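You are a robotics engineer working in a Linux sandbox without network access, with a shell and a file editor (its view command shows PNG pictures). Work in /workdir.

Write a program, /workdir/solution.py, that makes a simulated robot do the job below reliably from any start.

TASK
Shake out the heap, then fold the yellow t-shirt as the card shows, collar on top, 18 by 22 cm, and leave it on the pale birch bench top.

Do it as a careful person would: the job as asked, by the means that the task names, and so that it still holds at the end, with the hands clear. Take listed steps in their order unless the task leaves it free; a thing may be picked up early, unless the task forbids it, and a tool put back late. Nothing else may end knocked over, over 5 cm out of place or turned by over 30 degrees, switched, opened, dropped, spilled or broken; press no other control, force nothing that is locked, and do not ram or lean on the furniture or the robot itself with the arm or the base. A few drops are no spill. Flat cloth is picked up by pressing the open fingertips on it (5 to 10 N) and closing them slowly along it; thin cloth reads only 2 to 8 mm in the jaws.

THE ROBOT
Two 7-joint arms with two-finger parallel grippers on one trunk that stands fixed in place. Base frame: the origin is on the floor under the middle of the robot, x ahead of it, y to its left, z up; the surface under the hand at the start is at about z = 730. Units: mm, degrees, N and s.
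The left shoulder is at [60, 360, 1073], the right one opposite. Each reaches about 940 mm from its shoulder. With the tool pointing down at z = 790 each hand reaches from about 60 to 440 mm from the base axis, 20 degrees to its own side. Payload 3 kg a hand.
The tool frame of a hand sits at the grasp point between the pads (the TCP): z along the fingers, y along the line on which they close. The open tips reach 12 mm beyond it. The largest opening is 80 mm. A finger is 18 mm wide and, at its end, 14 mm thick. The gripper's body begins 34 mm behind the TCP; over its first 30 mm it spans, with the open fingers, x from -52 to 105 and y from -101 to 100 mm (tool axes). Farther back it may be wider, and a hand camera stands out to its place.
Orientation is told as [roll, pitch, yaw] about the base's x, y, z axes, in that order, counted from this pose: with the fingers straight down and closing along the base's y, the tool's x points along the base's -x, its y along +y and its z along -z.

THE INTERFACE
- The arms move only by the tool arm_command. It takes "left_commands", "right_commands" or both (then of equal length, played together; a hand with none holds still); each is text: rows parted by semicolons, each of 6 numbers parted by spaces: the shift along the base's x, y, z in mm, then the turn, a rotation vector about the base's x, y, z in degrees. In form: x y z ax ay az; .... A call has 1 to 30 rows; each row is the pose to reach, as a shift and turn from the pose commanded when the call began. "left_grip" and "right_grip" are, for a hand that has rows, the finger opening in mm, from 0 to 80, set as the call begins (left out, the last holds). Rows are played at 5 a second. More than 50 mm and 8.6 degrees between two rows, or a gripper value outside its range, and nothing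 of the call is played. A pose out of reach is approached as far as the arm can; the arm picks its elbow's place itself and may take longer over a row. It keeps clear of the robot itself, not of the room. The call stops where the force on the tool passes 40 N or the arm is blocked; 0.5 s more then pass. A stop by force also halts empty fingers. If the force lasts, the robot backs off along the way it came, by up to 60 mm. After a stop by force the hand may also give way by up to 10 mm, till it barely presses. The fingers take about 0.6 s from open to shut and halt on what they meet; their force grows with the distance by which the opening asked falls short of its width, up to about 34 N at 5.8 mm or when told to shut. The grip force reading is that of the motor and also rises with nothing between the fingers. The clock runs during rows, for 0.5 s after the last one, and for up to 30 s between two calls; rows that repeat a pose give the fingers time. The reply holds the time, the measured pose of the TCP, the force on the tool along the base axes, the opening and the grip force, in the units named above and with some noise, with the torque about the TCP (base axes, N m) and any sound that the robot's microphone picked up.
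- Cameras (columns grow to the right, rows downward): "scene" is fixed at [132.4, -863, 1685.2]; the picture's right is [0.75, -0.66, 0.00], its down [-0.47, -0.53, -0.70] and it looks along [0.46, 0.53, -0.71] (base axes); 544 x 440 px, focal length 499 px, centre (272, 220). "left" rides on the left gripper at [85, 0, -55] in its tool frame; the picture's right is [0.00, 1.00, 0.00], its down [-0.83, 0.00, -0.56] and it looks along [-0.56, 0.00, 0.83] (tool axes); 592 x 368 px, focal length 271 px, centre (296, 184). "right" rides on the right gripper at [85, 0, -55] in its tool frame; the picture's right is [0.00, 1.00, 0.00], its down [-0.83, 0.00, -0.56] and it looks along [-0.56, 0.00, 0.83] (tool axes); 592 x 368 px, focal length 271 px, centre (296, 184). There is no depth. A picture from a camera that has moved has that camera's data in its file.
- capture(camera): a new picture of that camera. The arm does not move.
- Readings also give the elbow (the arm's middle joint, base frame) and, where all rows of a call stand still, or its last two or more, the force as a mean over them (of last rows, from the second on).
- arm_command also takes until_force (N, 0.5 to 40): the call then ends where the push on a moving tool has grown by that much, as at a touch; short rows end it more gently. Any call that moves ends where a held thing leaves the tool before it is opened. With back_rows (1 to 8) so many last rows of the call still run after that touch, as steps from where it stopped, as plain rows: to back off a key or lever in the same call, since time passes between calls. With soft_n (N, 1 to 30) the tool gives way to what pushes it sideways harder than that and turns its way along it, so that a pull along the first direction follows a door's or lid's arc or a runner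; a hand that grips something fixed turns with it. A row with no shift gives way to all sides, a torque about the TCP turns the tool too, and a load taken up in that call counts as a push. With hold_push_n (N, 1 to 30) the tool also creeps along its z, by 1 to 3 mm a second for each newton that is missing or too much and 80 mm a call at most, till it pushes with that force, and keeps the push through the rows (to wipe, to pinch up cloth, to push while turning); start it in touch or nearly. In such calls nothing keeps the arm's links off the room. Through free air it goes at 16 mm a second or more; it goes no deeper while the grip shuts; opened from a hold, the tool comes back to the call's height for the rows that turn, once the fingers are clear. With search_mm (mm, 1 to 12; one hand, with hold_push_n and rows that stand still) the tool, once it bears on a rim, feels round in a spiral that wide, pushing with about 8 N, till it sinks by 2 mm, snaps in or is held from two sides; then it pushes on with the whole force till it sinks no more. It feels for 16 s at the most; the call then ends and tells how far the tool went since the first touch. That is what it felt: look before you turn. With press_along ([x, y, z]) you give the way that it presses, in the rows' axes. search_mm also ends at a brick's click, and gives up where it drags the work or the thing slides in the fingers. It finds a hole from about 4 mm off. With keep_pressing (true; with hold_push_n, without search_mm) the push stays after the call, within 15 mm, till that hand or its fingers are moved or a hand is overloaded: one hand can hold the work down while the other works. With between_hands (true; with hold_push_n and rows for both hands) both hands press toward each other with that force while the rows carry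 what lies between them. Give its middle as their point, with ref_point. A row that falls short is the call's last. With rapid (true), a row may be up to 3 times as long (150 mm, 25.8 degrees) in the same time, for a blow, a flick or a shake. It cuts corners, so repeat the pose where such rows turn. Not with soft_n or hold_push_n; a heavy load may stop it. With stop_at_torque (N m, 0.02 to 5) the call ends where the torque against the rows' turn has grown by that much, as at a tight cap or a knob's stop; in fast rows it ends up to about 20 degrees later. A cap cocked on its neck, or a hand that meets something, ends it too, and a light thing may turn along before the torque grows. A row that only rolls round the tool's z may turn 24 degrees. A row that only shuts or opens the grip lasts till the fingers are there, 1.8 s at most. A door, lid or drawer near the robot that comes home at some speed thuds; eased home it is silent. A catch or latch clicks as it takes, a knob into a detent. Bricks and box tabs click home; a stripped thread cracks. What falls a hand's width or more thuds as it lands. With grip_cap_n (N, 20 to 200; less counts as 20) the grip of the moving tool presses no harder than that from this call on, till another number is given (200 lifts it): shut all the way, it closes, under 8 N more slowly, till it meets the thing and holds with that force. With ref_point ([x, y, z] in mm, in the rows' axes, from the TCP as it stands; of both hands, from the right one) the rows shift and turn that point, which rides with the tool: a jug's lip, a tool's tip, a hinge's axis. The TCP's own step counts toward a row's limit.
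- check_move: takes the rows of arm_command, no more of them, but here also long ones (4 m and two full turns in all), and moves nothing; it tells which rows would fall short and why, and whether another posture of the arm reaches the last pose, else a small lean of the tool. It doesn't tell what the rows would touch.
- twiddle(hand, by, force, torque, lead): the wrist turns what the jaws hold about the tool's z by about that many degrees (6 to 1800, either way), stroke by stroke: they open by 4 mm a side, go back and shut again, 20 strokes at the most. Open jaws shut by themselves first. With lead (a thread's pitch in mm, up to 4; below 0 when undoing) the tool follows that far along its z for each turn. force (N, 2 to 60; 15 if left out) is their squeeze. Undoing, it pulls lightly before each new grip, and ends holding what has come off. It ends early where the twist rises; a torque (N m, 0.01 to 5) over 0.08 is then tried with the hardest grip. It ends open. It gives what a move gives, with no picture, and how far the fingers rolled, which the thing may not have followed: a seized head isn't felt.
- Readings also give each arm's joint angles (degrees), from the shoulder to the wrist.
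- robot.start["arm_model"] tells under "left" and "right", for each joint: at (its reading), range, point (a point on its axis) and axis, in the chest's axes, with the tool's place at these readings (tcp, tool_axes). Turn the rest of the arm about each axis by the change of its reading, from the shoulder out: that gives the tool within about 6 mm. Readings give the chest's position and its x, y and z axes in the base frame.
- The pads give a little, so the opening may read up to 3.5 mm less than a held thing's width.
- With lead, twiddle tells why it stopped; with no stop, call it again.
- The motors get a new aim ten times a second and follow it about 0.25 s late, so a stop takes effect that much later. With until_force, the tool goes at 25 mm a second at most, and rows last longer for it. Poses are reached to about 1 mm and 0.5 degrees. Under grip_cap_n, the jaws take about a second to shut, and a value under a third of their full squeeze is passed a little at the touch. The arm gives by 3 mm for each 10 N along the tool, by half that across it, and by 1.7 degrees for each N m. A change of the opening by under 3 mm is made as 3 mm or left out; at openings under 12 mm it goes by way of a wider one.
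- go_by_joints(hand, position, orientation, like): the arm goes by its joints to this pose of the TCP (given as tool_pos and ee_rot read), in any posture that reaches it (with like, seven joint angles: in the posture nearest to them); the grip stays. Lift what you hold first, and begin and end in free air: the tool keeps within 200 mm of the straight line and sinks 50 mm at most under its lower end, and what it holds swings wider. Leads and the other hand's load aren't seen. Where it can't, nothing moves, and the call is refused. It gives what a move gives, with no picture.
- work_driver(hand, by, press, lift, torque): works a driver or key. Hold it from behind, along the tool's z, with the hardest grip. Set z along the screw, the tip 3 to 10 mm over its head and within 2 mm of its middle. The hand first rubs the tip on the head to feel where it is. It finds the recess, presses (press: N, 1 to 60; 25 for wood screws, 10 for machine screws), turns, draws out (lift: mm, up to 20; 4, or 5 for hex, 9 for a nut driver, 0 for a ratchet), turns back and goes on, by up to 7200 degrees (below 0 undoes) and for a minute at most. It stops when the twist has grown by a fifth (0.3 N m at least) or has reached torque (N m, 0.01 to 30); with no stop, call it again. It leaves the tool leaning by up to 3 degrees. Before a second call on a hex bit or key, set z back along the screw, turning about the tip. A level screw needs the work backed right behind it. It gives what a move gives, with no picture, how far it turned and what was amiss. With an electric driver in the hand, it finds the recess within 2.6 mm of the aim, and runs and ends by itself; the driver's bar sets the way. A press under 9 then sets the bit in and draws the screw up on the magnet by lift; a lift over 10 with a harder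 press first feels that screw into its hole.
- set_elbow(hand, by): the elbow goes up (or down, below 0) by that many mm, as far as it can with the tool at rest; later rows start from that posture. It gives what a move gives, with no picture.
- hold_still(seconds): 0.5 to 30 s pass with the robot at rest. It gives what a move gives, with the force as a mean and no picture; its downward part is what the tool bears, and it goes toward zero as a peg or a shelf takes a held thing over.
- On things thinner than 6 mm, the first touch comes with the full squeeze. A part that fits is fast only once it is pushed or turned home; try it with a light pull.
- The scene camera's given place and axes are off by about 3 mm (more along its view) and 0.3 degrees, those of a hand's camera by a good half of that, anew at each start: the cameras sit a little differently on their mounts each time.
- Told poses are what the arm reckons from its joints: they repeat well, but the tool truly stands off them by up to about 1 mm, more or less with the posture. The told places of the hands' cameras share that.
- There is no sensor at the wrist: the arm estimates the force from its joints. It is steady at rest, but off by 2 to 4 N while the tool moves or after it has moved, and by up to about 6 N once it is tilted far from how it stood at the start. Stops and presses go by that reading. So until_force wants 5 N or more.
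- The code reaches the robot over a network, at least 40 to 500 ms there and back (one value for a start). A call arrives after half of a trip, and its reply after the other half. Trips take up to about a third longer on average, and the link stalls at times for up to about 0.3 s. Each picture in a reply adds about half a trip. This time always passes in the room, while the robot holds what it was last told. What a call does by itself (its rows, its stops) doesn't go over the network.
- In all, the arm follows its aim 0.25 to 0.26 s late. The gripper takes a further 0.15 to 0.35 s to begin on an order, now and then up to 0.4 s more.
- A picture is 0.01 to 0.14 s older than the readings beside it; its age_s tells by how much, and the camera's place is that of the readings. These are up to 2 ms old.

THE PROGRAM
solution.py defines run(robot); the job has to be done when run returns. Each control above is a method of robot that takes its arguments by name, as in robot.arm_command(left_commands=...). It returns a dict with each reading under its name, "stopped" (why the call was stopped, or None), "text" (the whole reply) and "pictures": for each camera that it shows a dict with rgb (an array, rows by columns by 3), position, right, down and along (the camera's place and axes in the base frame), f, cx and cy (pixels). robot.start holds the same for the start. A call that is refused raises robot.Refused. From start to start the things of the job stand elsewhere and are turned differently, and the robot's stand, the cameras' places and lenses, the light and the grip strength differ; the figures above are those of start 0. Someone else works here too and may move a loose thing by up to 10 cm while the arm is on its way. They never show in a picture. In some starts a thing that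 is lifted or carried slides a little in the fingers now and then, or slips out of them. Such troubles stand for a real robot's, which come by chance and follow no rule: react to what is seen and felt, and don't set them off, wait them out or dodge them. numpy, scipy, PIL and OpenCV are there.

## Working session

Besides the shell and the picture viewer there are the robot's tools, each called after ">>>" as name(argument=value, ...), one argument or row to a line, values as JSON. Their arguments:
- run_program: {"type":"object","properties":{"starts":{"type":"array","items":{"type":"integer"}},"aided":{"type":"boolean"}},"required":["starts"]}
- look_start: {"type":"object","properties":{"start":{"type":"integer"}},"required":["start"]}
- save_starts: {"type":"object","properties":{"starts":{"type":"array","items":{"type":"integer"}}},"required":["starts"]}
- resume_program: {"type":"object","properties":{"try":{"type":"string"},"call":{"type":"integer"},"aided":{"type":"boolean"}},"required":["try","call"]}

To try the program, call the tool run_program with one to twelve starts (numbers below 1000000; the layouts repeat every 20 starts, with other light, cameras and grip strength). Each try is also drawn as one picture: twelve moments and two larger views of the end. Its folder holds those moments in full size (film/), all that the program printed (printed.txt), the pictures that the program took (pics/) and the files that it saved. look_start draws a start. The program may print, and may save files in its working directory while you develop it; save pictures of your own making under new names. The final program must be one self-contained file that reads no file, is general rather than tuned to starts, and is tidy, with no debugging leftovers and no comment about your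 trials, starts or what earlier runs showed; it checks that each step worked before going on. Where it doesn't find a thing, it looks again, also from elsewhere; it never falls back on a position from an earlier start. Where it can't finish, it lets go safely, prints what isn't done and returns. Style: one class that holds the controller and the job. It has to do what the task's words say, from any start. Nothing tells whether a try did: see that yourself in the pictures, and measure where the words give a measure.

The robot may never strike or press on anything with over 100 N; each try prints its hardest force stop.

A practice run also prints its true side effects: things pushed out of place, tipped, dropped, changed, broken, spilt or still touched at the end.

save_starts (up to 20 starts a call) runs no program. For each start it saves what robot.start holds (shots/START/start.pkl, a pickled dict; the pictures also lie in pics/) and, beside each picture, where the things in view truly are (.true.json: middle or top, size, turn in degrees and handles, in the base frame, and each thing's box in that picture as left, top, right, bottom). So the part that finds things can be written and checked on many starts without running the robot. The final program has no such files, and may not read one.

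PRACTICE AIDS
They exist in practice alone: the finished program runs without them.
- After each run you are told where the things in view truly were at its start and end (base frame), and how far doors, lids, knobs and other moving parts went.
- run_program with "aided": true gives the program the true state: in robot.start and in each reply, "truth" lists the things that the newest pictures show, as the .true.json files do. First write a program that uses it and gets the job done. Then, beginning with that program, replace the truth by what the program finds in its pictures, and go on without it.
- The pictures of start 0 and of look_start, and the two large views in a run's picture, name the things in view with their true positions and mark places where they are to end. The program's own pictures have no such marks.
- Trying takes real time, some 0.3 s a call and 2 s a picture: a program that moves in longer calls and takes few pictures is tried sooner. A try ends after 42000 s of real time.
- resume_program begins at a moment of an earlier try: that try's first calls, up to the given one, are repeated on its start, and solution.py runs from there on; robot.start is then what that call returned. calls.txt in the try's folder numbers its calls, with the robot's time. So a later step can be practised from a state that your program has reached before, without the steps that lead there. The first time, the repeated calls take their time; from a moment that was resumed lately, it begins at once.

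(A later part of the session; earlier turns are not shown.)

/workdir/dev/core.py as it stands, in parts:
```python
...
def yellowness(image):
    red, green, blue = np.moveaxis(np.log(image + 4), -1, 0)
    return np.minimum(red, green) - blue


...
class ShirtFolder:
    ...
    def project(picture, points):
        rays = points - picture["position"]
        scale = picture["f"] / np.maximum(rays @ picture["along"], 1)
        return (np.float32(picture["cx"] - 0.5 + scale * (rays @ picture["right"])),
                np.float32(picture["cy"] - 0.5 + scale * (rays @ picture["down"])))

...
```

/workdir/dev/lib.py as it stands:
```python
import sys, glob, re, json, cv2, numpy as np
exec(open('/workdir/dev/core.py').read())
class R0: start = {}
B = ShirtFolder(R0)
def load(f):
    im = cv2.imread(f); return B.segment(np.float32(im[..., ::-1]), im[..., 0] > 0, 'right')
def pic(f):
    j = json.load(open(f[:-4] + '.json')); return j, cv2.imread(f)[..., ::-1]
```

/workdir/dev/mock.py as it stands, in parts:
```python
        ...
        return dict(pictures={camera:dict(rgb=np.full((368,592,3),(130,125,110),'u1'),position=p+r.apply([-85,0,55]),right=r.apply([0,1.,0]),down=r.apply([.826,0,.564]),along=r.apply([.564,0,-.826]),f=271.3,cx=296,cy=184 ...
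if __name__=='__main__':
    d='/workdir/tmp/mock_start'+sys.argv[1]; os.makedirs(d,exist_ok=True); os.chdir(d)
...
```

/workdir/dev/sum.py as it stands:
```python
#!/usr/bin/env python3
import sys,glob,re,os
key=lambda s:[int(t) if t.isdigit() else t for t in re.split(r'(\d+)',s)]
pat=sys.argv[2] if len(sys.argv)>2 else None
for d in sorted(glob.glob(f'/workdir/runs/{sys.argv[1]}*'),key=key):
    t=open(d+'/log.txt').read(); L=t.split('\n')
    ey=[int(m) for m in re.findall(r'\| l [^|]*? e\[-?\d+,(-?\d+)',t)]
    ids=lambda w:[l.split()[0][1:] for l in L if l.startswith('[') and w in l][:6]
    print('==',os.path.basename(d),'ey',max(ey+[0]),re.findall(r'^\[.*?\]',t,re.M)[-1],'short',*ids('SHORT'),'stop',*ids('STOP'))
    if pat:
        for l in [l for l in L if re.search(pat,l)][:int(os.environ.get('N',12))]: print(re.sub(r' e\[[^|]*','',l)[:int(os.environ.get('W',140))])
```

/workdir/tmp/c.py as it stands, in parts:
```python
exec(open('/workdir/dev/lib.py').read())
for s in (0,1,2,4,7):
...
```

>>> run_program(
  starts=[12,13,14,15,16,17,18,19,20,21,22,23],
  aided=true,
)

```text
start 12: the program ran to its end; ended at 253 s after 137 calls; force stops 0; side effects: child tee is still touched; picture: runs/012_start12/film.png
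truly, at the start (base frame, mm): pale birch bench top top [650.0, -30.0, 730.0], turned -90.0 degrees; yellow t-shirt middle [493.0, -81.0, 762.0], its own corners (two of the hem, then the upper outer ends) [[414.0, -86.0, 731.0], [486.0, -77.0, 731.0], [542.0, -179.0, 731.0], [438.0, -4.0, 731.0]], the middle of its top edge [577.0, -103.0, 735.0], 20% lying open; folding card middle [903.0, -97.0, 863.0], turned -83.0 degrees; handle of the big window middle [244.0, 619.0, 1177.0], turned to 0.0 degrees (shut 0.0, open 90.0)
truly, at the end (base frame, mm): yellow t-shirt middle [501.0, -43.0, 736.0], its own corners (two of the hem, then the upper outer ends) [[271.0, -168.0, 731.0], [282.0, 9.0, 746.0], [635.0, -41.0, 743.0], [619.0, -196.0, 731.0]], the middle of its top edge [686.0, -24.0, 736.0], 72% lying open; folding card middle [903.0, -97.0, 863.0], turned -83.0 degrees
truly, parts that move: handle of the big window turns from 0 (shut) to 90 (open) degrees: 0 at the start, 0 to 0 on the way, 0 at the end
ERR Mishap('the left hand holds no cloth')

start 13: the program ran to its end; ended at 205 s after 115 calls; force stops 0; side effects: none; picture: runs/012_start13/film.png
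truly, at the start (base frame, mm): pale birch bench top top [650.0, -30.0, 730.0], turned -90.0 degrees; yellow t-shirt middle [493.0, -81.0, 762.0], its own corners (two of the hem, then the upper outer ends) [[414.0, -86.0, 731.0], [486.0, -77.0, 731.0], [542.0, -179.0, 731.0], [438.0, -4.0, 731.0]], the middle of its top edge [577.0, -103.0, 735.0], 20% lying open; folding card middle [912.0, -54.0, 863.0], turned -90.0 degrees
truly, at the end (base frame, mm): pale birch bench top top [650.0, -30.0, 730.0], turned -90.0 degrees; yellow t-shirt middle [516.0, -13.0, 736.0], its own corners (two of the hem, then the upper outer ends) [[346.0, 146.0, 738.0], [315.0, -143.0, 740.0], [616.0, -225.0, 738.0], [653.0, 144.0, 744.0]], the middle of its top edge [703.0, -21.0, 732.0], 83% lying open
truly, parts that move: handle of the big window turns from 0 (shut) to 90 (open) degrees: 0 at the start, 0 to 0 on the way, 0 at the end
Trying again: the left hand holds no cloth
Trying again: the left hand holds no cloth
Trying again: the left hand holds no cloth
Trying again: the left hand holds no cloth
ERR Mishap('the shirt would not lie open')

start 14: the program ran to its end; ended at 267 s after 153 calls; force stops 0; side effects: none; picture: runs/012_start14/film.png
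truly, at the start (base frame, mm): pale birch bench top top [650.0, -30.0, 730.0], turned -90.0 degrees; yellow t-shirt middle [487.0, -99.0, 762.0], its own corners (two of the hem, then the upper outer ends) [[566.0, -95.0, 731.0], [494.0, -104.0, 731.0], [438.0, -1.0, 731.0], [542.0, -176.0, 731.0]], the middle of its top edge [403.0, -77.0, 735.0], 21% lying open; folding card middle [910.0, -81.0, 863.0], turned -91.0 degrees
truly, at the end (base frame, mm): pale birch bench top top [650.0, -30.0, 730.0], turned -90.0 degrees; yellow t-shirt middle [520.0, 6.0, 742.0], its own corners (two of the hem, then the upper outer ends) [[411.0, -14.0, 739.0], [387.0, 38.0, 751.0], [609.0, -32.0, 738.0], [611.0, 32.0, 748.0]], the middle of its top edge [682.0, 24.0, 732.0], 42% lying open

start 15: the program ran to its end; ended at 291 s after 135 calls; force stops 0; side effects: none; picture: runs/012_start15/film.png
truly, at the start (base frame, mm): pale birch bench top top [650.0, -30.0, 730.0], turned -90.0 degrees; yellow t-shirt middle [487.0, -99.0, 762.0], its own corners (two of the hem, then the upper outer ends) [[566.0, -95.0, 731.0], [494.0, -104.0, 731.0], [438.0, -1.0, 731.0], [542.0, -176.0, 731.0]], the middle of its top edge [403.0, -77.0, 735.0], 21% lying open; folding card middle [924.0, -129.0, 863.0], turned -88.0 degrees
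truly, at the end (base frame, mm): pale birch bench top top [650.0, -30.0, 730.0], turned -90.0 degrees; yellow t-shirt middle [362.0, -11.0, 744.0], its own corners (two of the hem, then the upper outer ends) [[271.0, -32.0, 740.0], [279.0, 9.0, 740.0], [384.0, -35.0, 741.0], [343.0, -16.0, 734.0]], the middle of its top edge [247.0, 16.0, 731.0], 28% lying open

start 16: the program ran to its end; ended at 231 s after 132 calls; force stops 0; side effects: none; picture: runs/012_start16/film.png
truly, at the start (base frame, mm): pale birch bench top top [650.0, -30.0, 730.0], turned -90.0 degrees; yellow t-shirt middle [487.0, -99.0, 762.0], its own corners (two of the hem, then the upper outer ends) [[566.0, -95.0, 731.0], [494.0, -104.0, 731.0], [438.0, -1.0, 731.0], [542.0, -176.0, 731.0]], the middle of its top edge [403.0, -77.0, 735.0], 21% lying open; folding card middle [910.0, -149.0, 863.0], turned -95.0 degrees
truly, at the end (base frame, mm): pale birch bench top top [650.0, -30.0, 730.0], turned -90.0 degrees; yellow t-shirt middle [478.0, 19.0, 750.0], its own corners (two of the hem, then the upper outer ends) [[403.0, -28.0, 741.0], [402.0, 36.0, 736.0], [489.0, -28.0, 756.0], [465.0, 45.0, 756.0]], the middle of its top edge [410.0, 50.0, 760.0], 26% lying open

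start 17: the program ran to its end; ended at 327 s after 151 calls; force stops 0; side effects: none; picture: runs/012_start17/film.png
truly, at the start (base frame, mm): pale birch bench top top [650.0, -30.0, 730.0], turned -90.0 degrees; yellow t-shirt middle [487.0, -99.0, 762.0], its own corners (two of the hem, then the upper outer ends) [[566.0, -95.0, 731.0], [494.0, -104.0, 731.0], [438.0, -1.0, 731.0], [542.0, -176.0, 731.0]], the middle of its top edge [403.0, -77.0, 735.0], 21% lying open
truly, at the end (base frame, mm): pale birch bench top top [650.0, -30.0, 730.0], turned -90.0 degrees; yellow t-shirt middle [442.0, -2.0, 746.0], its own corners (two of the hem, then the upper outer ends) [[346.0, -22.0, 744.0], [353.0, 44.0, 745.0], [444.0, -44.0, 740.0], [443.0, 41.0, 739.0]], the middle of its top edge [349.0, -3.0, 739.0], 28% lying open

start 18: the program ran to its end; ended at 193 s after 113 calls; force stops 0; side effects: none; picture: runs/012_start18/film.png
truly, at the start (base frame, mm): pale birch bench top top [650.0, -30.0, 730.0], turned -90.0 degrees; yellow t-shirt middle [493.0, -81.0, 762.0], its own corners (two of the hem, then the upper outer ends) [[414.0, -85.0, 731.0], [486.0, -76.0, 731.0], [542.0, -179.0, 731.0], [438.0, -4.0, 731.0]], the middle of its top edge [577.0, -103.0, 735.0], 20% lying open; folding card middle [913.0, -140.0, 863.0], turned -91.0 degrees; handle of the big window middle [244.0, 619.0, 1177.0], turned to 0.0 degrees (shut 0.0, open 90.0)
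truly, at the end (base frame, mm): pale birch bench top top [650.0, -30.0, 730.0], turned -90.0 degrees; yellow t-shirt middle [495.0, -10.0, 736.0], its own corners (two of the hem, then the upper outer ends) [[319.0, 162.0, 738.0], [275.0, -150.0, 737.0], [597.0, -242.0, 743.0], [619.0, 180.0, 744.0]], the middle of its top edge [685.0, -12.0, 732.0], 87% lying open
truly, parts that move: handle of the big window turns from 0 (shut) to 90 (open) degrees: 0 at the start, 0 to 0 on the way, 0 at the end
Trying again: the left hand holds no cloth
Trying again: the left hand holds no cloth
Trying again: the left hand holds no cloth
Trying again: the left hand holds no cloth
ERR Mishap('the shirt would not lie open')

start 19: the program ran to its end; ended at 106 s after 60 calls; force stops 0; side effects: child tee is still touched; picture: runs/012_start19/film.png
truly, at the start (base frame, mm): pale birch bench top top [650.0, -30.0, 730.0], turned -90.0 degrees; yellow t-shirt middle [487.0, -99.0, 762.0], its own corners (two of the hem, then the upper outer ends) [[566.0, -95.0, 731.0], [494.0, -104.0, 731.0], [438.0, -1.0, 731.0], [542.0, -176.0, 731.0]], the middle of its top edge [403.0, -77.0, 735.0], 21% lying open; folding card middle [903.0, -44.0, 863.0], turned -90.0 degrees
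truly, at the end (base frame, mm): pale birch bench top top [650.0, -30.0, 730.0], turned -90.0 degrees; yellow t-shirt middle [517.0, 2.0, 734.0], its own corners (two of the hem, then the upper outer ends) [[302.0, -152.0, 736.0], [283.0, 133.0, 738.0], [637.0, 177.0, 740.0], [634.0, -223.0, 737.0]], the middle of its top edge [707.0, 17.0, 740.0], 95% lying open; folding card middle [903.0, -44.0, 863.0], turned -90.0 degrees
ERR Mishap('the left hand holds no cloth')

start 20: the program ran to its end; ended at 275 s after 135 calls; force stops 0; side effects: none; picture: runs/012_start20/film.png
truly, at the start (base frame, mm): pale birch bench top top [650.0, -30.0, 730.0], turned -90.0 degrees; yellow t-shirt middle [487.0, -99.0, 762.0], its own corners (two of the hem, then the upper outer ends) [[566.0, -95.0, 731.0], [494.0, -104.0, 731.0], [438.0, -1.0, 731.0], [542.0, -176.0, 731.0]], the middle of its top edge [403.0, -77.0, 735.0], 21% lying open; folding card middle [905.0, -131.0, 863.0], turned -84.0 degrees
truly, at the end (base frame, mm): pale birch bench top top [650.0, -30.0, 730.0], turned -90.0 degrees; yellow t-shirt middle [521.0, 0.0, 741.0], its own corners (two of the hem, then the upper outer ends) [[395.0, -17.0, 748.0], [376.0, 19.0, 744.0], [596.0, -53.0, 741.0], [594.0, 32.0, 751.0]], the middle of its top edge [685.0, 14.0, 732.0], 41% lying open

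start 21: the program ran to its end; ended at 234 s after 135 calls; force stops 0; side effects: none; picture: runs/012_start21/film.png
truly, at the start (base frame, mm): pale birch bench top top [650.0, -30.0, 730.0], turned -90.0 degrees; yellow t-shirt middle [487.0, -99.0, 762.0], its own corners (two of the hem, then the upper outer ends) [[566.0, -95.0, 731.0], [494.0, -104.0, 731.0], [438.0, -1.0, 731.0], [542.0, -176.0, 731.0]], the middle of its top edge [403.0, -77.0, 735.0], 21% lying open
truly, at the end (base frame, mm): pale birch bench top top [650.0, -30.0, 730.0], turned -90.0 degrees; yellow t-shirt middle [478.0, 12.0, 747.0], its own corners (two of the hem, then the upper outer ends) [[356.0, -32.0, 747.0], [354.0, 30.0, 745.0], [490.0, -47.0, 763.0], [467.0, 43.0, 746.0]], the middle of its top edge [405.0, 47.0, 757.0], 28% lying open; handle of the big window middle [244.0, 619.0, 1177.0], turned to 0.0 degrees (shut 0.0, open 90.0)
truly, parts that move: handle of the big window turns from 0 (shut) to 90 (open) degrees: 0 at the start, 0 to 0 on the way, 0 at the end

start 22: the program ran to its end; ended at 224 s after 135 calls; force stops 0; side effects: none; picture: runs/012_start22/film.png
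truly, at the start (base frame, mm): pale birch bench top top [650.0, -30.0, 730.0], turned -90.0 degrees; yellow t-shirt middle [487.0, -99.0, 762.0], its own corners (two of the hem, then the upper outer ends) [[566.0, -95.0, 731.0], [494.0, -104.0, 731.0], [438.0, -1.0, 731.0], [542.0, -176.0, 731.0]], the middle of its top edge [403.0, -77.0, 735.0], 21% lying open; folding card middle [907.0, -26.0, 863.0], turned -85.0 degrees
truly, at the end (base frame, mm): pale birch bench top top [650.0, -30.0, 730.0], turned -90.0 degrees; yellow t-shirt middle [509.0, 3.0, 741.0], its own corners (two of the hem, then the upper outer ends) [[382.0, -29.0, 746.0], [359.0, 48.0, 747.0], [569.0, -56.0, 737.0], [567.0, 32.0, 751.0]], the middle of its top edge [669.0, 24.0, 733.0], 41% lying open

start 23: the program ran to its end; ended at 260 s after 123 calls; force stops 0; side effects: child tee is still touched; picture: runs/012_start23/film.png
truly, at the start (base frame, mm): pale birch bench top top [650.0, -30.0, 730.0], turned -90.0 degrees; yellow t-shirt middle [493.0, -81.0, 762.0], its own corners (two of the hem, then the upper outer ends) [[414.0, -86.0, 731.0], [486.0, -77.0, 731.0], [542.0, -179.0, 731.0], [438.0, -4.0, 731.0]], the middle of its top edge [577.0, -103.0, 735.0], 20% lying open
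truly, at the end (base frame, mm): pale birch bench top top [650.0, -30.0, 730.0], turned -90.0 degrees; yellow t-shirt middle [500.0, -4.0, 734.0], its own corners (two of the hem, then the upper outer ends) [[265.0, -150.0, 739.0], [292.0, 171.0, 731.0], [642.0, 194.0, 735.0], [605.0, -214.0, 731.0]], the middle of its top edge [686.0, -13.0, 732.0], 92% lying open; folding card middle [923.0, -108.0, 863.0], turned -93.0 degrees
truly, parts that move: handle of the big window turns from 0 (shut) to 90 (open) degrees: 0 at the start, 0 to 0 on the way, 0 at the end
ERR Mishap('the right hand holds no cloth')
```

```bash
cd /workdir; F=$(for s in 14 15 16 17 20 21 22; do ls runs/012_start$s/o*.png | tail -6 | sed 5d; done); python3 dev/mont.py 5 250 crop=170,20,550,380 $F; python3 dev/sum.py 012 'HALF|STRIP|PACK|DONE|NOTE' | cut -c1-100
```

```text
== 012_start12 ey 400 [137 1656s t=252.9] short 110 stop 110
     NOTE ["stopped in row 5 (left hand): the force on the tool changed by as much as was asked; the
  HALF L 420 w [238. 245. 250. 284. 198.] u -291 6 [286.  86.] -3.1
== 012_start13 ey 408 [115 1389s t=204.5] short stop
== 012_start14 ey 374 [153 1749s t=266.8] short stop
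  HALF L 431 w [243. 246. 242. 290. 227.] u -316 3 [285. 100.] -1.5
  STRIP L 430 w [162. 171. 177. 177. 182.] u -93 93 [282.   3.] 1.8
  PACK L 217 w [180. 183. 186. 186. 180.] u -93 95 [459.  14.] -2.3
  DONE L 328 w [184. 201. 203. 185. 183.] u -110 102 [368. -12.] 7.2
== 012_start15 ey 558 [135 1795s t=290.8] short stop
  HALF L 433 w [230. 241. 239. 264. 208.] u -290 2 [279.  92.] -6.2
  STRIP L 433 w [171. 180. 180. 180. 176.] u -93 91 [267.  -0.] -3.2
  DONE L 219 w [176. 188. 200. 204. 202.] u -104 102 [243.  -3.] -3.7
== 012_start16 ey 372 [132 1584s t=230.6] short stop
  HALF L 440 w [248. 249. 245. 308. 251.] u -326 2 [265.  93.] -0.5
  STRIP L 443 w [180. 186. 185. 183. 185.] u -95 94 [263.   7.] 0.8
  PACK L 228 w [192. 189. 189. 189. 188.] u -96 97 [442.   9.] 1.9
  DONE L 228 w [187. 208. 219. 170.  91.] u -105 125 [362.  15.] -6.2
== 012_start17 ey 374 [151 1975s t=326.4] short stop
  HALF L 437 w [240. 237. 243. 279. 224.] u -304 1 [273.  96.] -0.4
  STRIP L 440 w [185. 182. 182. 182. 171.] u -94 96 [273.   4.] 3.1
  PACK L 229 w [199. 192. 194. 194. 188.] u -99 103 [443.  10.] 3.5
  DONE L 216 w [185. 186. 195. 204. 201.] u -102 102 [315.   3.] -1.9
== 012_start18 ey 392 [113 1350s t=193.2] short stop
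== 012_start19 ey 374 [60 980s t=105.5] short stop
== 012_start20 ey 374 [135 1721s t=274.4] short stop
  HALF L 439 w [240. 242. 243. 297. 251.] u -325 1 [289. 100.] -2.1
  STRIP L 439 w [173. 182. 183. 183. 185.] u -94 94 [282.  -1.] 0.2
  PACK L 214 w [192. 191. 188. 188. 185.] u -97 97 [464.  -4.] 1.0
  DONE L 318 w [177. 185. 210. 182. 185.] u -111 102 [373.  -6.] 1.5
== 012_start21 ey 376 [135 1616s t=233.6] short stop
  HALF L 439 w [227. 243. 245. 306. 242.] u -328 1 [275.  86.] 0.5
  STRIP L 441 w [177. 185. 180. 179. 176.] u -93 93 [275.  -7.] 3.3
  PACK L 214 w [185. 189. 189. 186. 177.] u -97 95 [460.   0.] 2.3
  DONE L 234 w [184. 185. 188. 193. 191.] u -99 103 [343.  -8.] 4.9
== 012_start22 ey 378 [135 1540s t=223.9] short stop
  HALF L 441 w [239. 242. 245. 300. 242.] u -322 3 [269. 102.] -1.6
  STRIP L 441 w [186. 191. 191. 183. 179.] u -97 95 [264.  11.] 0.8
  PACK L 217 w [201. 200. 198. 195. 188.] u -100 103 [445.  15.] -0.3
  DONE L 321 w [194. 203. 208. 191. 187.] u -114 105 [355.  -7.] 4.0
== 012_start23 ey 593 [123 1666s t=259.7] short stop 110
     NOTE ["stopped in row 4 (right hand): the force on the tool changed by as much as was asked; th
```

View /workdir/tmp/a.png

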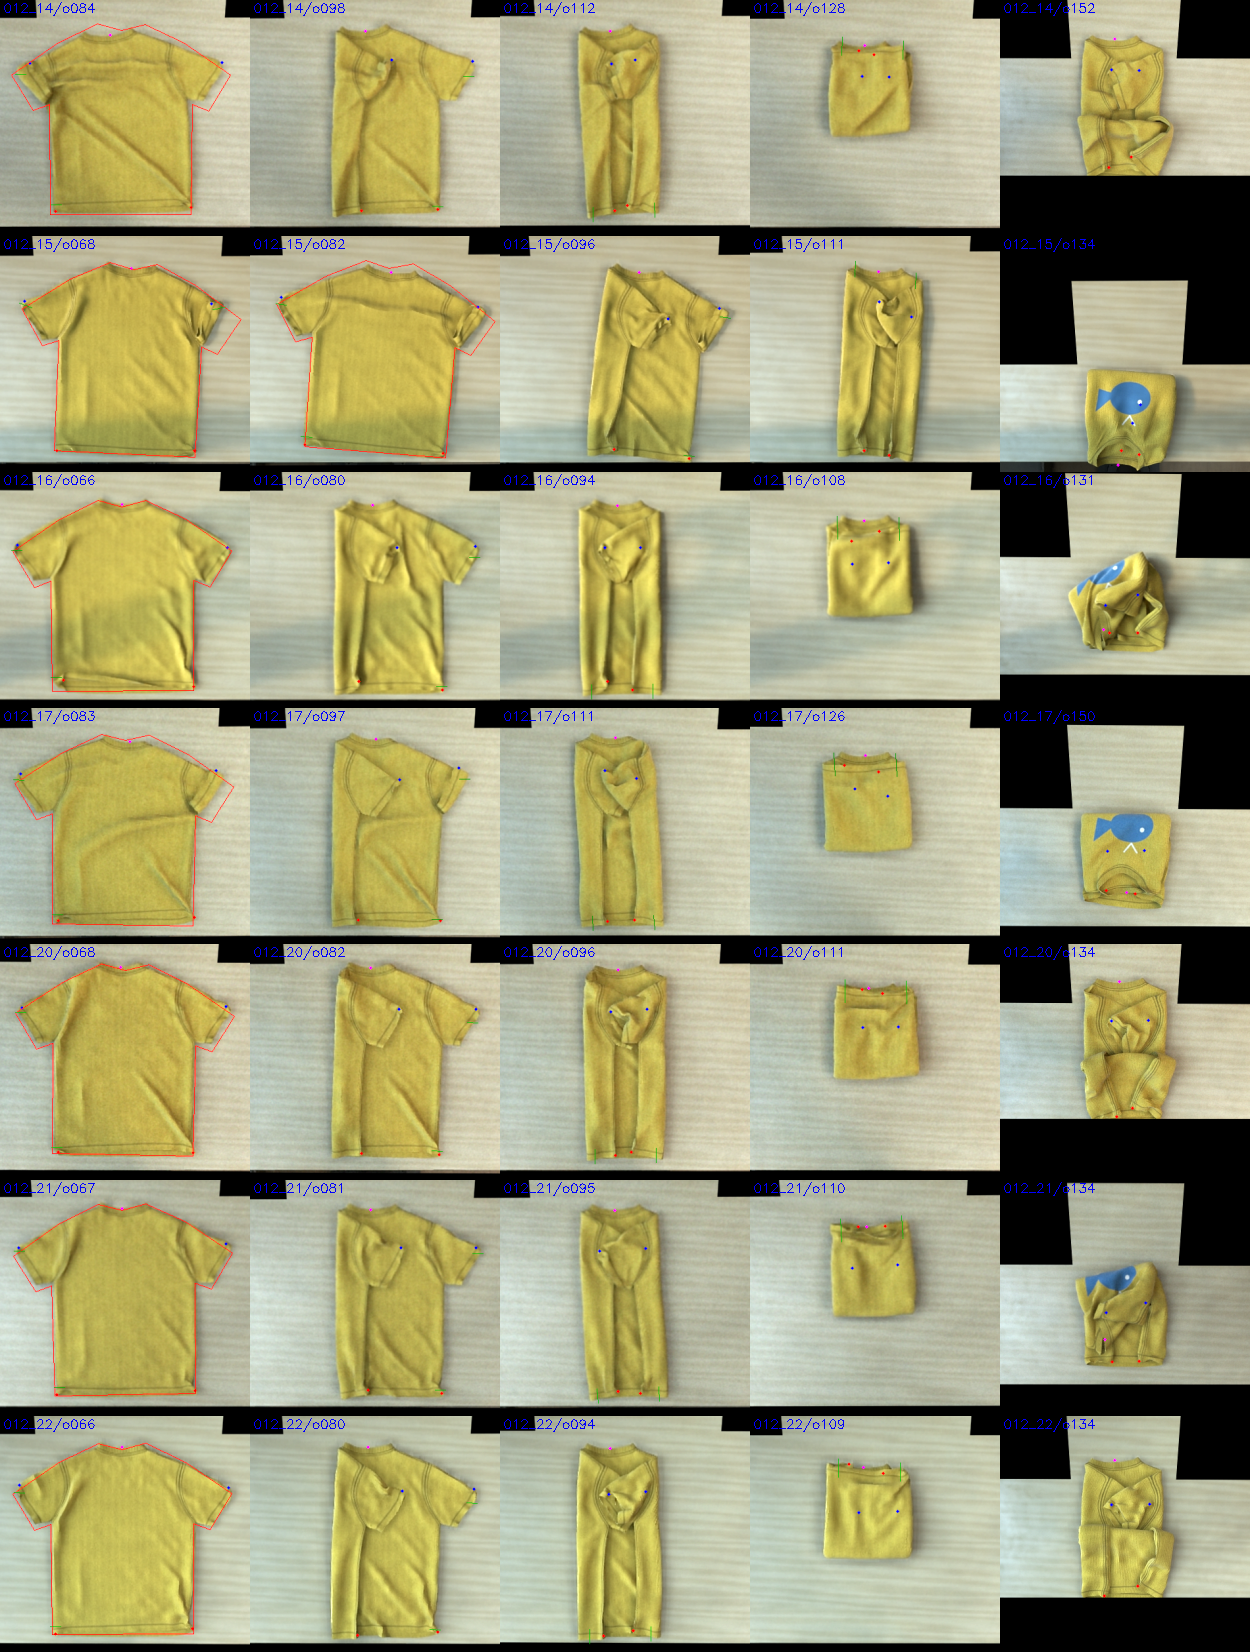

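```bash
cd /workdir
S() { sed -E 's/ j7=[-0-9]*//g; s/ [0-9]+s t=[0-9.]*//' | cut -c1-170; }
for s in 15 23; do grep -E '\| l [^|]* e\[-?[0-9]+,(4[5-9]|5[0-9])[0-9],' -B1 runs/012_start$s/log.txt | head -4 | S; done; echo; for s in 12 19 23; do tail -2 runs/012_start$s/log.txt | sed -E 's/ e\[[^|]*//g'| S; done; for s in 13 18; do grep MISHAP -B1 runs/012_start$s/log.txt | grep -v MIS | grep -v '^--'| sed -E 's/ e\[[^|]*//g'| S; done
F=""; for s in 12 13 18 19 23; do F="$F $(ls runs/012_start$s/o*.png | tail -1)"; done; python3 dev/mont.py 5 340 crop=170,20,550,380 $F; cp tmp/a.png tmp/b.png
F="$(ls runs/012_start12/pics/*left.png | tail -1) $(ls runs/012_start13/pics/*left.png | tail -4 | head -1) $(ls runs/012_start18/pics/*left.png | tail -4 | head -1) $(ls runs/012_start19/pics/*left.png | tail -1) $(ls runs/012_start23/pics/*right.png | tail -1)"; python3 dev/mont.py 5 340 crop=176,128,416,368 $F; python3 -c "
import cv2,numpy as np; cv2.imwrite('tmp/a.png',np.vstack([cv2.imread('tmp/b.png'),cv2.imread('tmp/a.png')]))"
```

```text
[120] let_go<folds  | l [272,70,841] [-5,0,-93] F-2.7 w30.2 e[150,329,1386] j3=90 | r [264,-71,842] [5,0,87] F0.3 w29.9 e[100,-295,1391] j3=30
[121] park<survey  | l [469,329,1143] [0,0,-30] F-0.7 w79.9 e[48,558,1333] j3=131 | r [471,-330,1144] [0,0,30] F0.2 w79.9 e[-7,-343,1392] j3=8
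[80] park<survey  | r [470,-330,1144] [0,0,30] F-0.5 w80.0 e[-9,-318,1390] j3=16
[81] park<survey  | l [470,331,1143] [0,0,-30] F1.3 w80.0 e[72,593,1301] j3=127

[136] pinch<pinch  | l [286,-156,744] [0,0,-3] F6.8 w25.1| r [600,-217,747] [0,0,-3] F6.1 w24.4
[137] pinch<pinch  | l [286,-156,744] [0,0,-4] F7.0 w0.0| r [600,-217,747] [0,0,-3] F7.3 w2.2
[59] pinch<pinch  | l [634,207,746] [0,0,-16] F6.7 w29.6| r [626,-226,745] [0,0,17] F6.7 w30.6
[60] pinch<pinch  | l [634,206,746] [0,0,-17] F7.4 w0.0| r [626,-225,745] [0,0,17] F6.8 w2.4
[122] pinch<pinch  | l [622,196,747] [0,0,-4] F6.6 w25.2| r [310,155,744] [0,0,-4] F7.3 w25.6
[123] pinch<pinch  | l [622,196,747] [0,0,-4] F6.4 w2.9| r [309,155,745] [0,0,-4] F7.2 w0.0
[74] pinch<pinch  | l [298,133,746] [0,0,-91] F6.5 w0.0| r [294,-140,745] [0,0,89] F7.4 w2.4
[89] pinch<pinch  | l [304,128,745] [0,0,-89] F7.7 w0.0| r [299,-141,744] [0,0,91] F5.7 w2.5
[101] pinch<pinch  | l [318,131,745] [0,0,-91] F8.8 w0.0| r [302,-138,745] [0,0,89] F5.0 w2.8
[113] pinch<pinch  | l [329,131,746] [0,0,-90] F6.8 w0.0| r [311,-139,745] [0,0,90] F4.0 w2.7
[74] pinch<pinch  | l [278,145,744] [0,0,-91] F15.2 w0.0| r [276,-139,745] [0,0,88] F7.2 w1.4
[86] pinch<pinch  | l [282,145,745] [0,0,-92] F7.2 w0.0| r [275,-138,745] [0,0,88] F4.9 w1.4
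[98] pinch<pinch  | l [290,146,745] [0,0,-91] F5.8 w0.0| r [274,-139,745] [0,0,89] F6.7 w1.8
[111] pinch<pinch  | l [298,145,745] [0,0,-90] F7.7 w0.0| r [272,-137,745] [0,0,90] F7.3 w2.1
```

View /workdir/tmp/a.png

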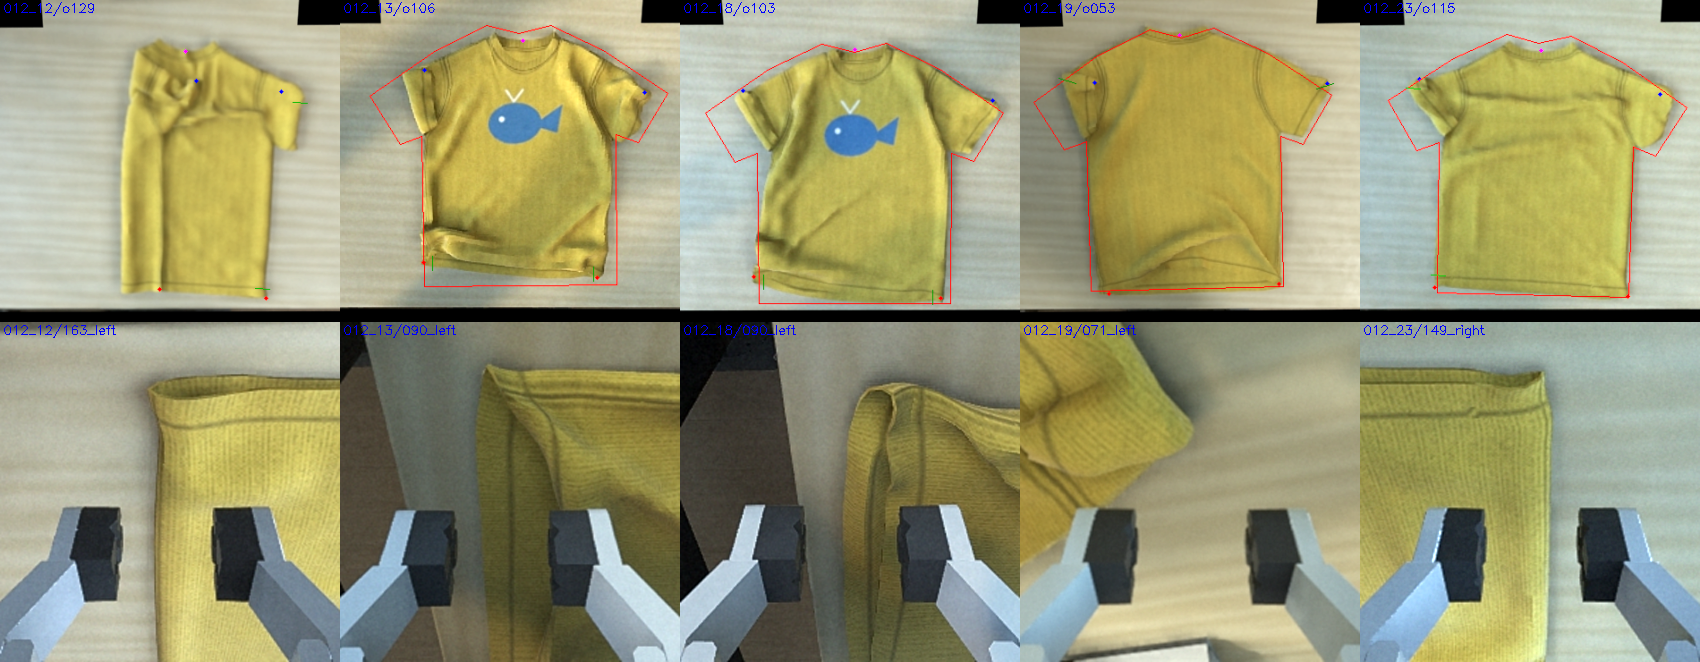

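```bash
cd /workdir; cat > dev/j3.py <<'E'
import re,glob,sys,collections
D=collections.defaultdict(list)
for f in glob.glob(f'/workdir/runs/{sys.argv[1]}*/log.txt'):
    for l in open(f):
        m=re.match(r'\[\d+ \d+s t=[\d.]+\] (\S+)',l)
        if m:
            for h,e,j in re.findall(r'\| ([lr]) [^|]*e\[-?\d+,(-?\d+),\d+\] j3=(-?\d+)',l): D[m[1],h].append((int(j),abs(int(e))))
for k,v in D.items():
    if max(abs(a) for a,_ in v)>35 or max(b for _,b in v)>440: print(k,len(v),'j3',min(v)[0],max(v)[0],'ey',max(b for _,b in v))
E
python3 dev/j3.py '01[12]'; grep -E '^\[(7[0-9]|8[0-4])' runs/012_start23/log.txt | sed -E 's/\| r .*//; s/ [0-9]+s t=[0-9.]*//' | cut -c1-120;  python3 dev/mont.py 4 300 crop=150,10,570,385 runs/012_start12/o0[6-9]*.png runs/012_start12/o1[01]*.png runs/012_start23/o0[6-9]*.png runs/012_start23/o1*.png
```

```text
('park<survey', 'r') 362 j3 -26 29 ey 442
('park<survey', 'l') 181 j3 -19 131 ey 593
('trail<shake_out', 'l') 81 j3 -10 41 ey 391
('pinch<pinch', 'l') 698 j3 -12 41 ey 353
('shake<trail', 'l') 27 j3 21 39 ey 295
('carry<hang', 'l') 91 j3 -10 45 ey 352
('shake<lay_down', 'l') 91 j3 -11 45 ey 351
('shake<lay_down', 'r') 91 j3 -15 36 ey 353
('let_go<lay_down', 'l') 91 j3 -10 60 ey 338
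('let_go<lay_down', 'r') 91 j3 -16 51 ey 343
('carry<change_hands', 'l') 8 j3 18 146 ey 317
('let_go<change_hands', 'l') 6 j3 29 131 ey 280
('let_go<change_hands', 'r') 6 j3 22 36 ey 339
('let_go<fold_side', 'l') 25 j3 3 41 ey 276
('let_go<fold_side', 'r') 25 j3 3 48 ey 284
('carry<turn_over', 'l') 16 j3 15 114 ey 408
('let_go<turn_over', 'l') 11 j3 35 57 ey 355
('closeup<folds', 'r') 21 j3 13 36 ey 312
('let_go<folds', 'l') 1 j3 90 90 ey 329
[70] park<survey  
[71] pinch<pinch  | l [282,144,793] [0,0,-91] F1.3 w24.6 e[155,291,1378] j3=10 j7=-34 
[74] pinch<pinch  | l [282,144,746] [0,0,-90] F1.0 w24.6 e[197,237,1343] j3=-8 j7=-25 
[75] pinch<pinch  | l [283,144,745] [0,0,-90] F5.3 w24.4 e[197,234,1341] j3=-9 j7=-25 
[76] pinch<pinch  | l [283,144,745] [0,0,-90] F7.2 w2.5 e[197,232,1341] j3=-10 j7=-25 
[77] carry<change_hands  | l [337,98,1103] [0,0,0] F1.1 w2.5 e[-100,293,1350] j3=40 j7=19 
[78] carry<change_hands  | l [338,-50,748] [0,0,0] F2.1 w2.5 e[76,108,1280] j3=146 j7=19 
[79] let_go<change_hands  | l [338,-70,843] [0,0,0] F0.3 w29.5 e[56,159,1330] j3=131 j7=31 
[80] park<survey  
[81] park<survey  | l [470,331,1143] [0,0,-30] F1.3 w80.0 e[72,593,1301] j3=127 j7=10
[82 t=181.5] joints left [3.8, -26.3, 0.3, 134.7, 0.1, 71.9, -26.0] None
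[83 t=183.1] joints right [4.1, -26.6, 0.2, 134.8, -0.1, 71.8, -26.0] None
[84] look<survey  
```

View /workdir/tmp/a.png

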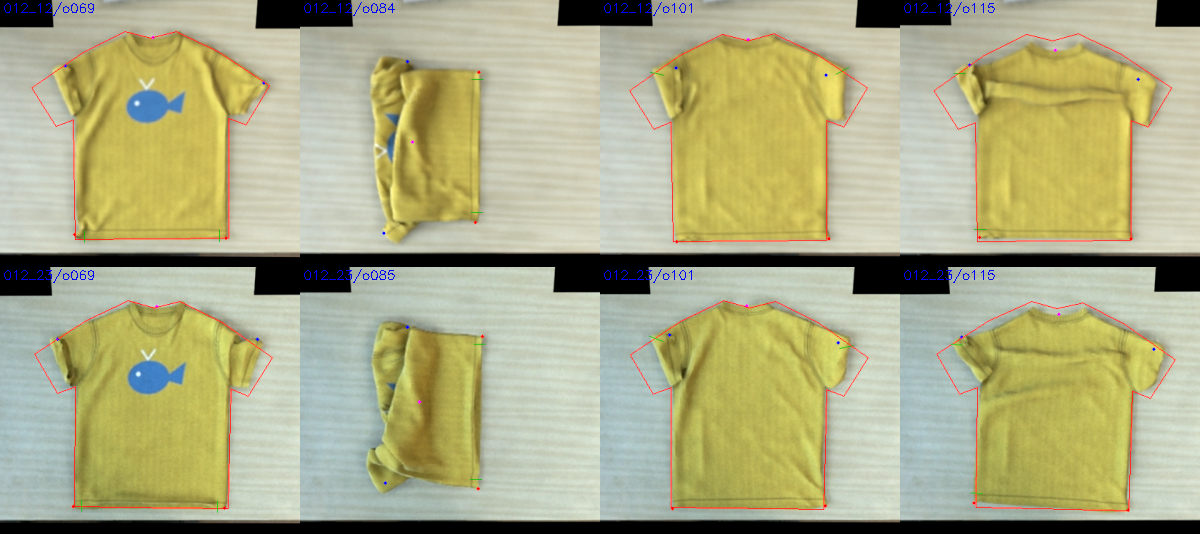

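```bash
cd /workdir
cat > dev/stereo.py <<'E'
"""stereo.py RUNDIR... : height map of the packet from the last three right pictures -> tmp/a.png"""
exec(open('/workdir/dev/lib.py').read())
def P(f):
    j, rgb = pic(f); return dict({k: np.array(v) for k, v in j.items()}, rgb=np.float32(rgb))
def stereo(ps):
    c = ps[-1]['position'][:2] + [15, 0]; N = 280
    xy = c + N / 2 - np.moveaxis(np.indices((N, N)), 0, -1)
    def warp(p, h, im=None):
        u, v = B.project(p, np.dstack([xy, 730 + h + np.zeros((N, N))])); return cv2.remap(p['rgb'] if im is None else im, u, v, cv2.INTER_CUBIC)
    G = []
    for p in ps:
        g = np.log(p['rgb'][..., :2].mean(2) + 8); g = cv2.GaussianBlur(g, (0, 0), 0.8) - cv2.GaussianBlur(g, (0, 0), 4)
        G.append(g / np.sqrt(cv2.GaussianBlur(g * g, (0, 0), 4) + 1e-5))
    H = np.arange(-4, 56, 1.0); C = []
    for h in H:
        w = np.array([warp(p, h, g) for p, g in zip(ps, G)]); C.append(cv2.GaussianBlur(w.var(0), (0, 0), 6))
    Z = ndimage.median_filter(H[np.argmin(C, 0)], 7)
    thr = np.percentile(yellowness(ps[-1]['rgb']), 40) + 0.3
    def sil(h):
        m = np.ones((N, N), bool)
        for p in ps:
            im = cv2.GaussianBlur(np.clip(warp(p, h), 0, 255), (0, 0), 1)
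            m &= ndimage.binary_fill_holes(ndimage.binary_closing((yellowness(im) > thr) | (im[..., 2] > 1.6 * im[..., 0] + 5), iterations=3))
        return m
    M = sil(3) | sil(8) | sil(13); l, n = ndimage.label(M); M = l == l[N // 2, N // 2]
    return np.clip(warp(ps[-1], 10), 0, 255), Z, M
if __name__ == '__main__':
    out = []
    for d in sys.argv[1:]:
        im, Z, M = stereo([P(f) for f in sorted(glob.glob(d + '/pics/*right.png'))[-3:]])
        inner = ndimage.binary_erosion(M, iterations=8); outer = ~ndimage.binary_dilation(M, iterations=15)
        rect = cv2.minAreaRect(np.float32(np.argwhere(M)[:, ::-1])); w, l = sorted(rect[1])
        top = re.findall(r'top (\d+)', open(d + '/log.txt').read()) if glob.glob(d + '/log.txt') else []
        print(d[5:], f'rect {w:.0f}x{l:.0f} fill {M.sum() / w / l:.2f} bench {np.median(Z[outer]):.0f} z10/50/99', np.percentile(Z[inner], [10, 50, 99]), 'true top', int(top[-1]) - 730 if top else '')
        im = np.uint8(np.clip(im * 215 / np.percentile(im, 97), 0, 255))[..., ::-1].copy(); cv2.polylines(im, [np.int32(cv2.boxPoints(rect))], True, (0, 0, 255))
        cv2.putText(im, d[5:], (3, 12), 0, .42, (255, 0, 0), 1)
        out.append(np.vstack([im, cv2.applyColorMap(np.uint8(np.clip(Z * 255 / 45, 0, 255)), cv2.COLORMAP_TURBO) * M[..., None]]))
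    k = min(6, len(out)); out += [out[0] * 0] * (-len(out) % k)
    cv2.imwrite('/workdir/tmp/a.png', np.vstack([np.hstack(out[i:i + k]) for i in range(0, len(out), k)]))
E
python3 dev/stereo.py runs/012_start15 runs/012_start17 runs/012_start22
```

```text
012_start15 rect 203x228 fill 0.91 bench 9 z10/50/99 [18. 26. 33.] true top 36
012_start17 rect 202x222 fill 0.93 bench 10 z10/50/99 [12. 28. 55.] true top 46
012_start22 rect 215x273 fill 0.91 bench 7 z10/50/99 [10. 16. 46.] true top 47
```

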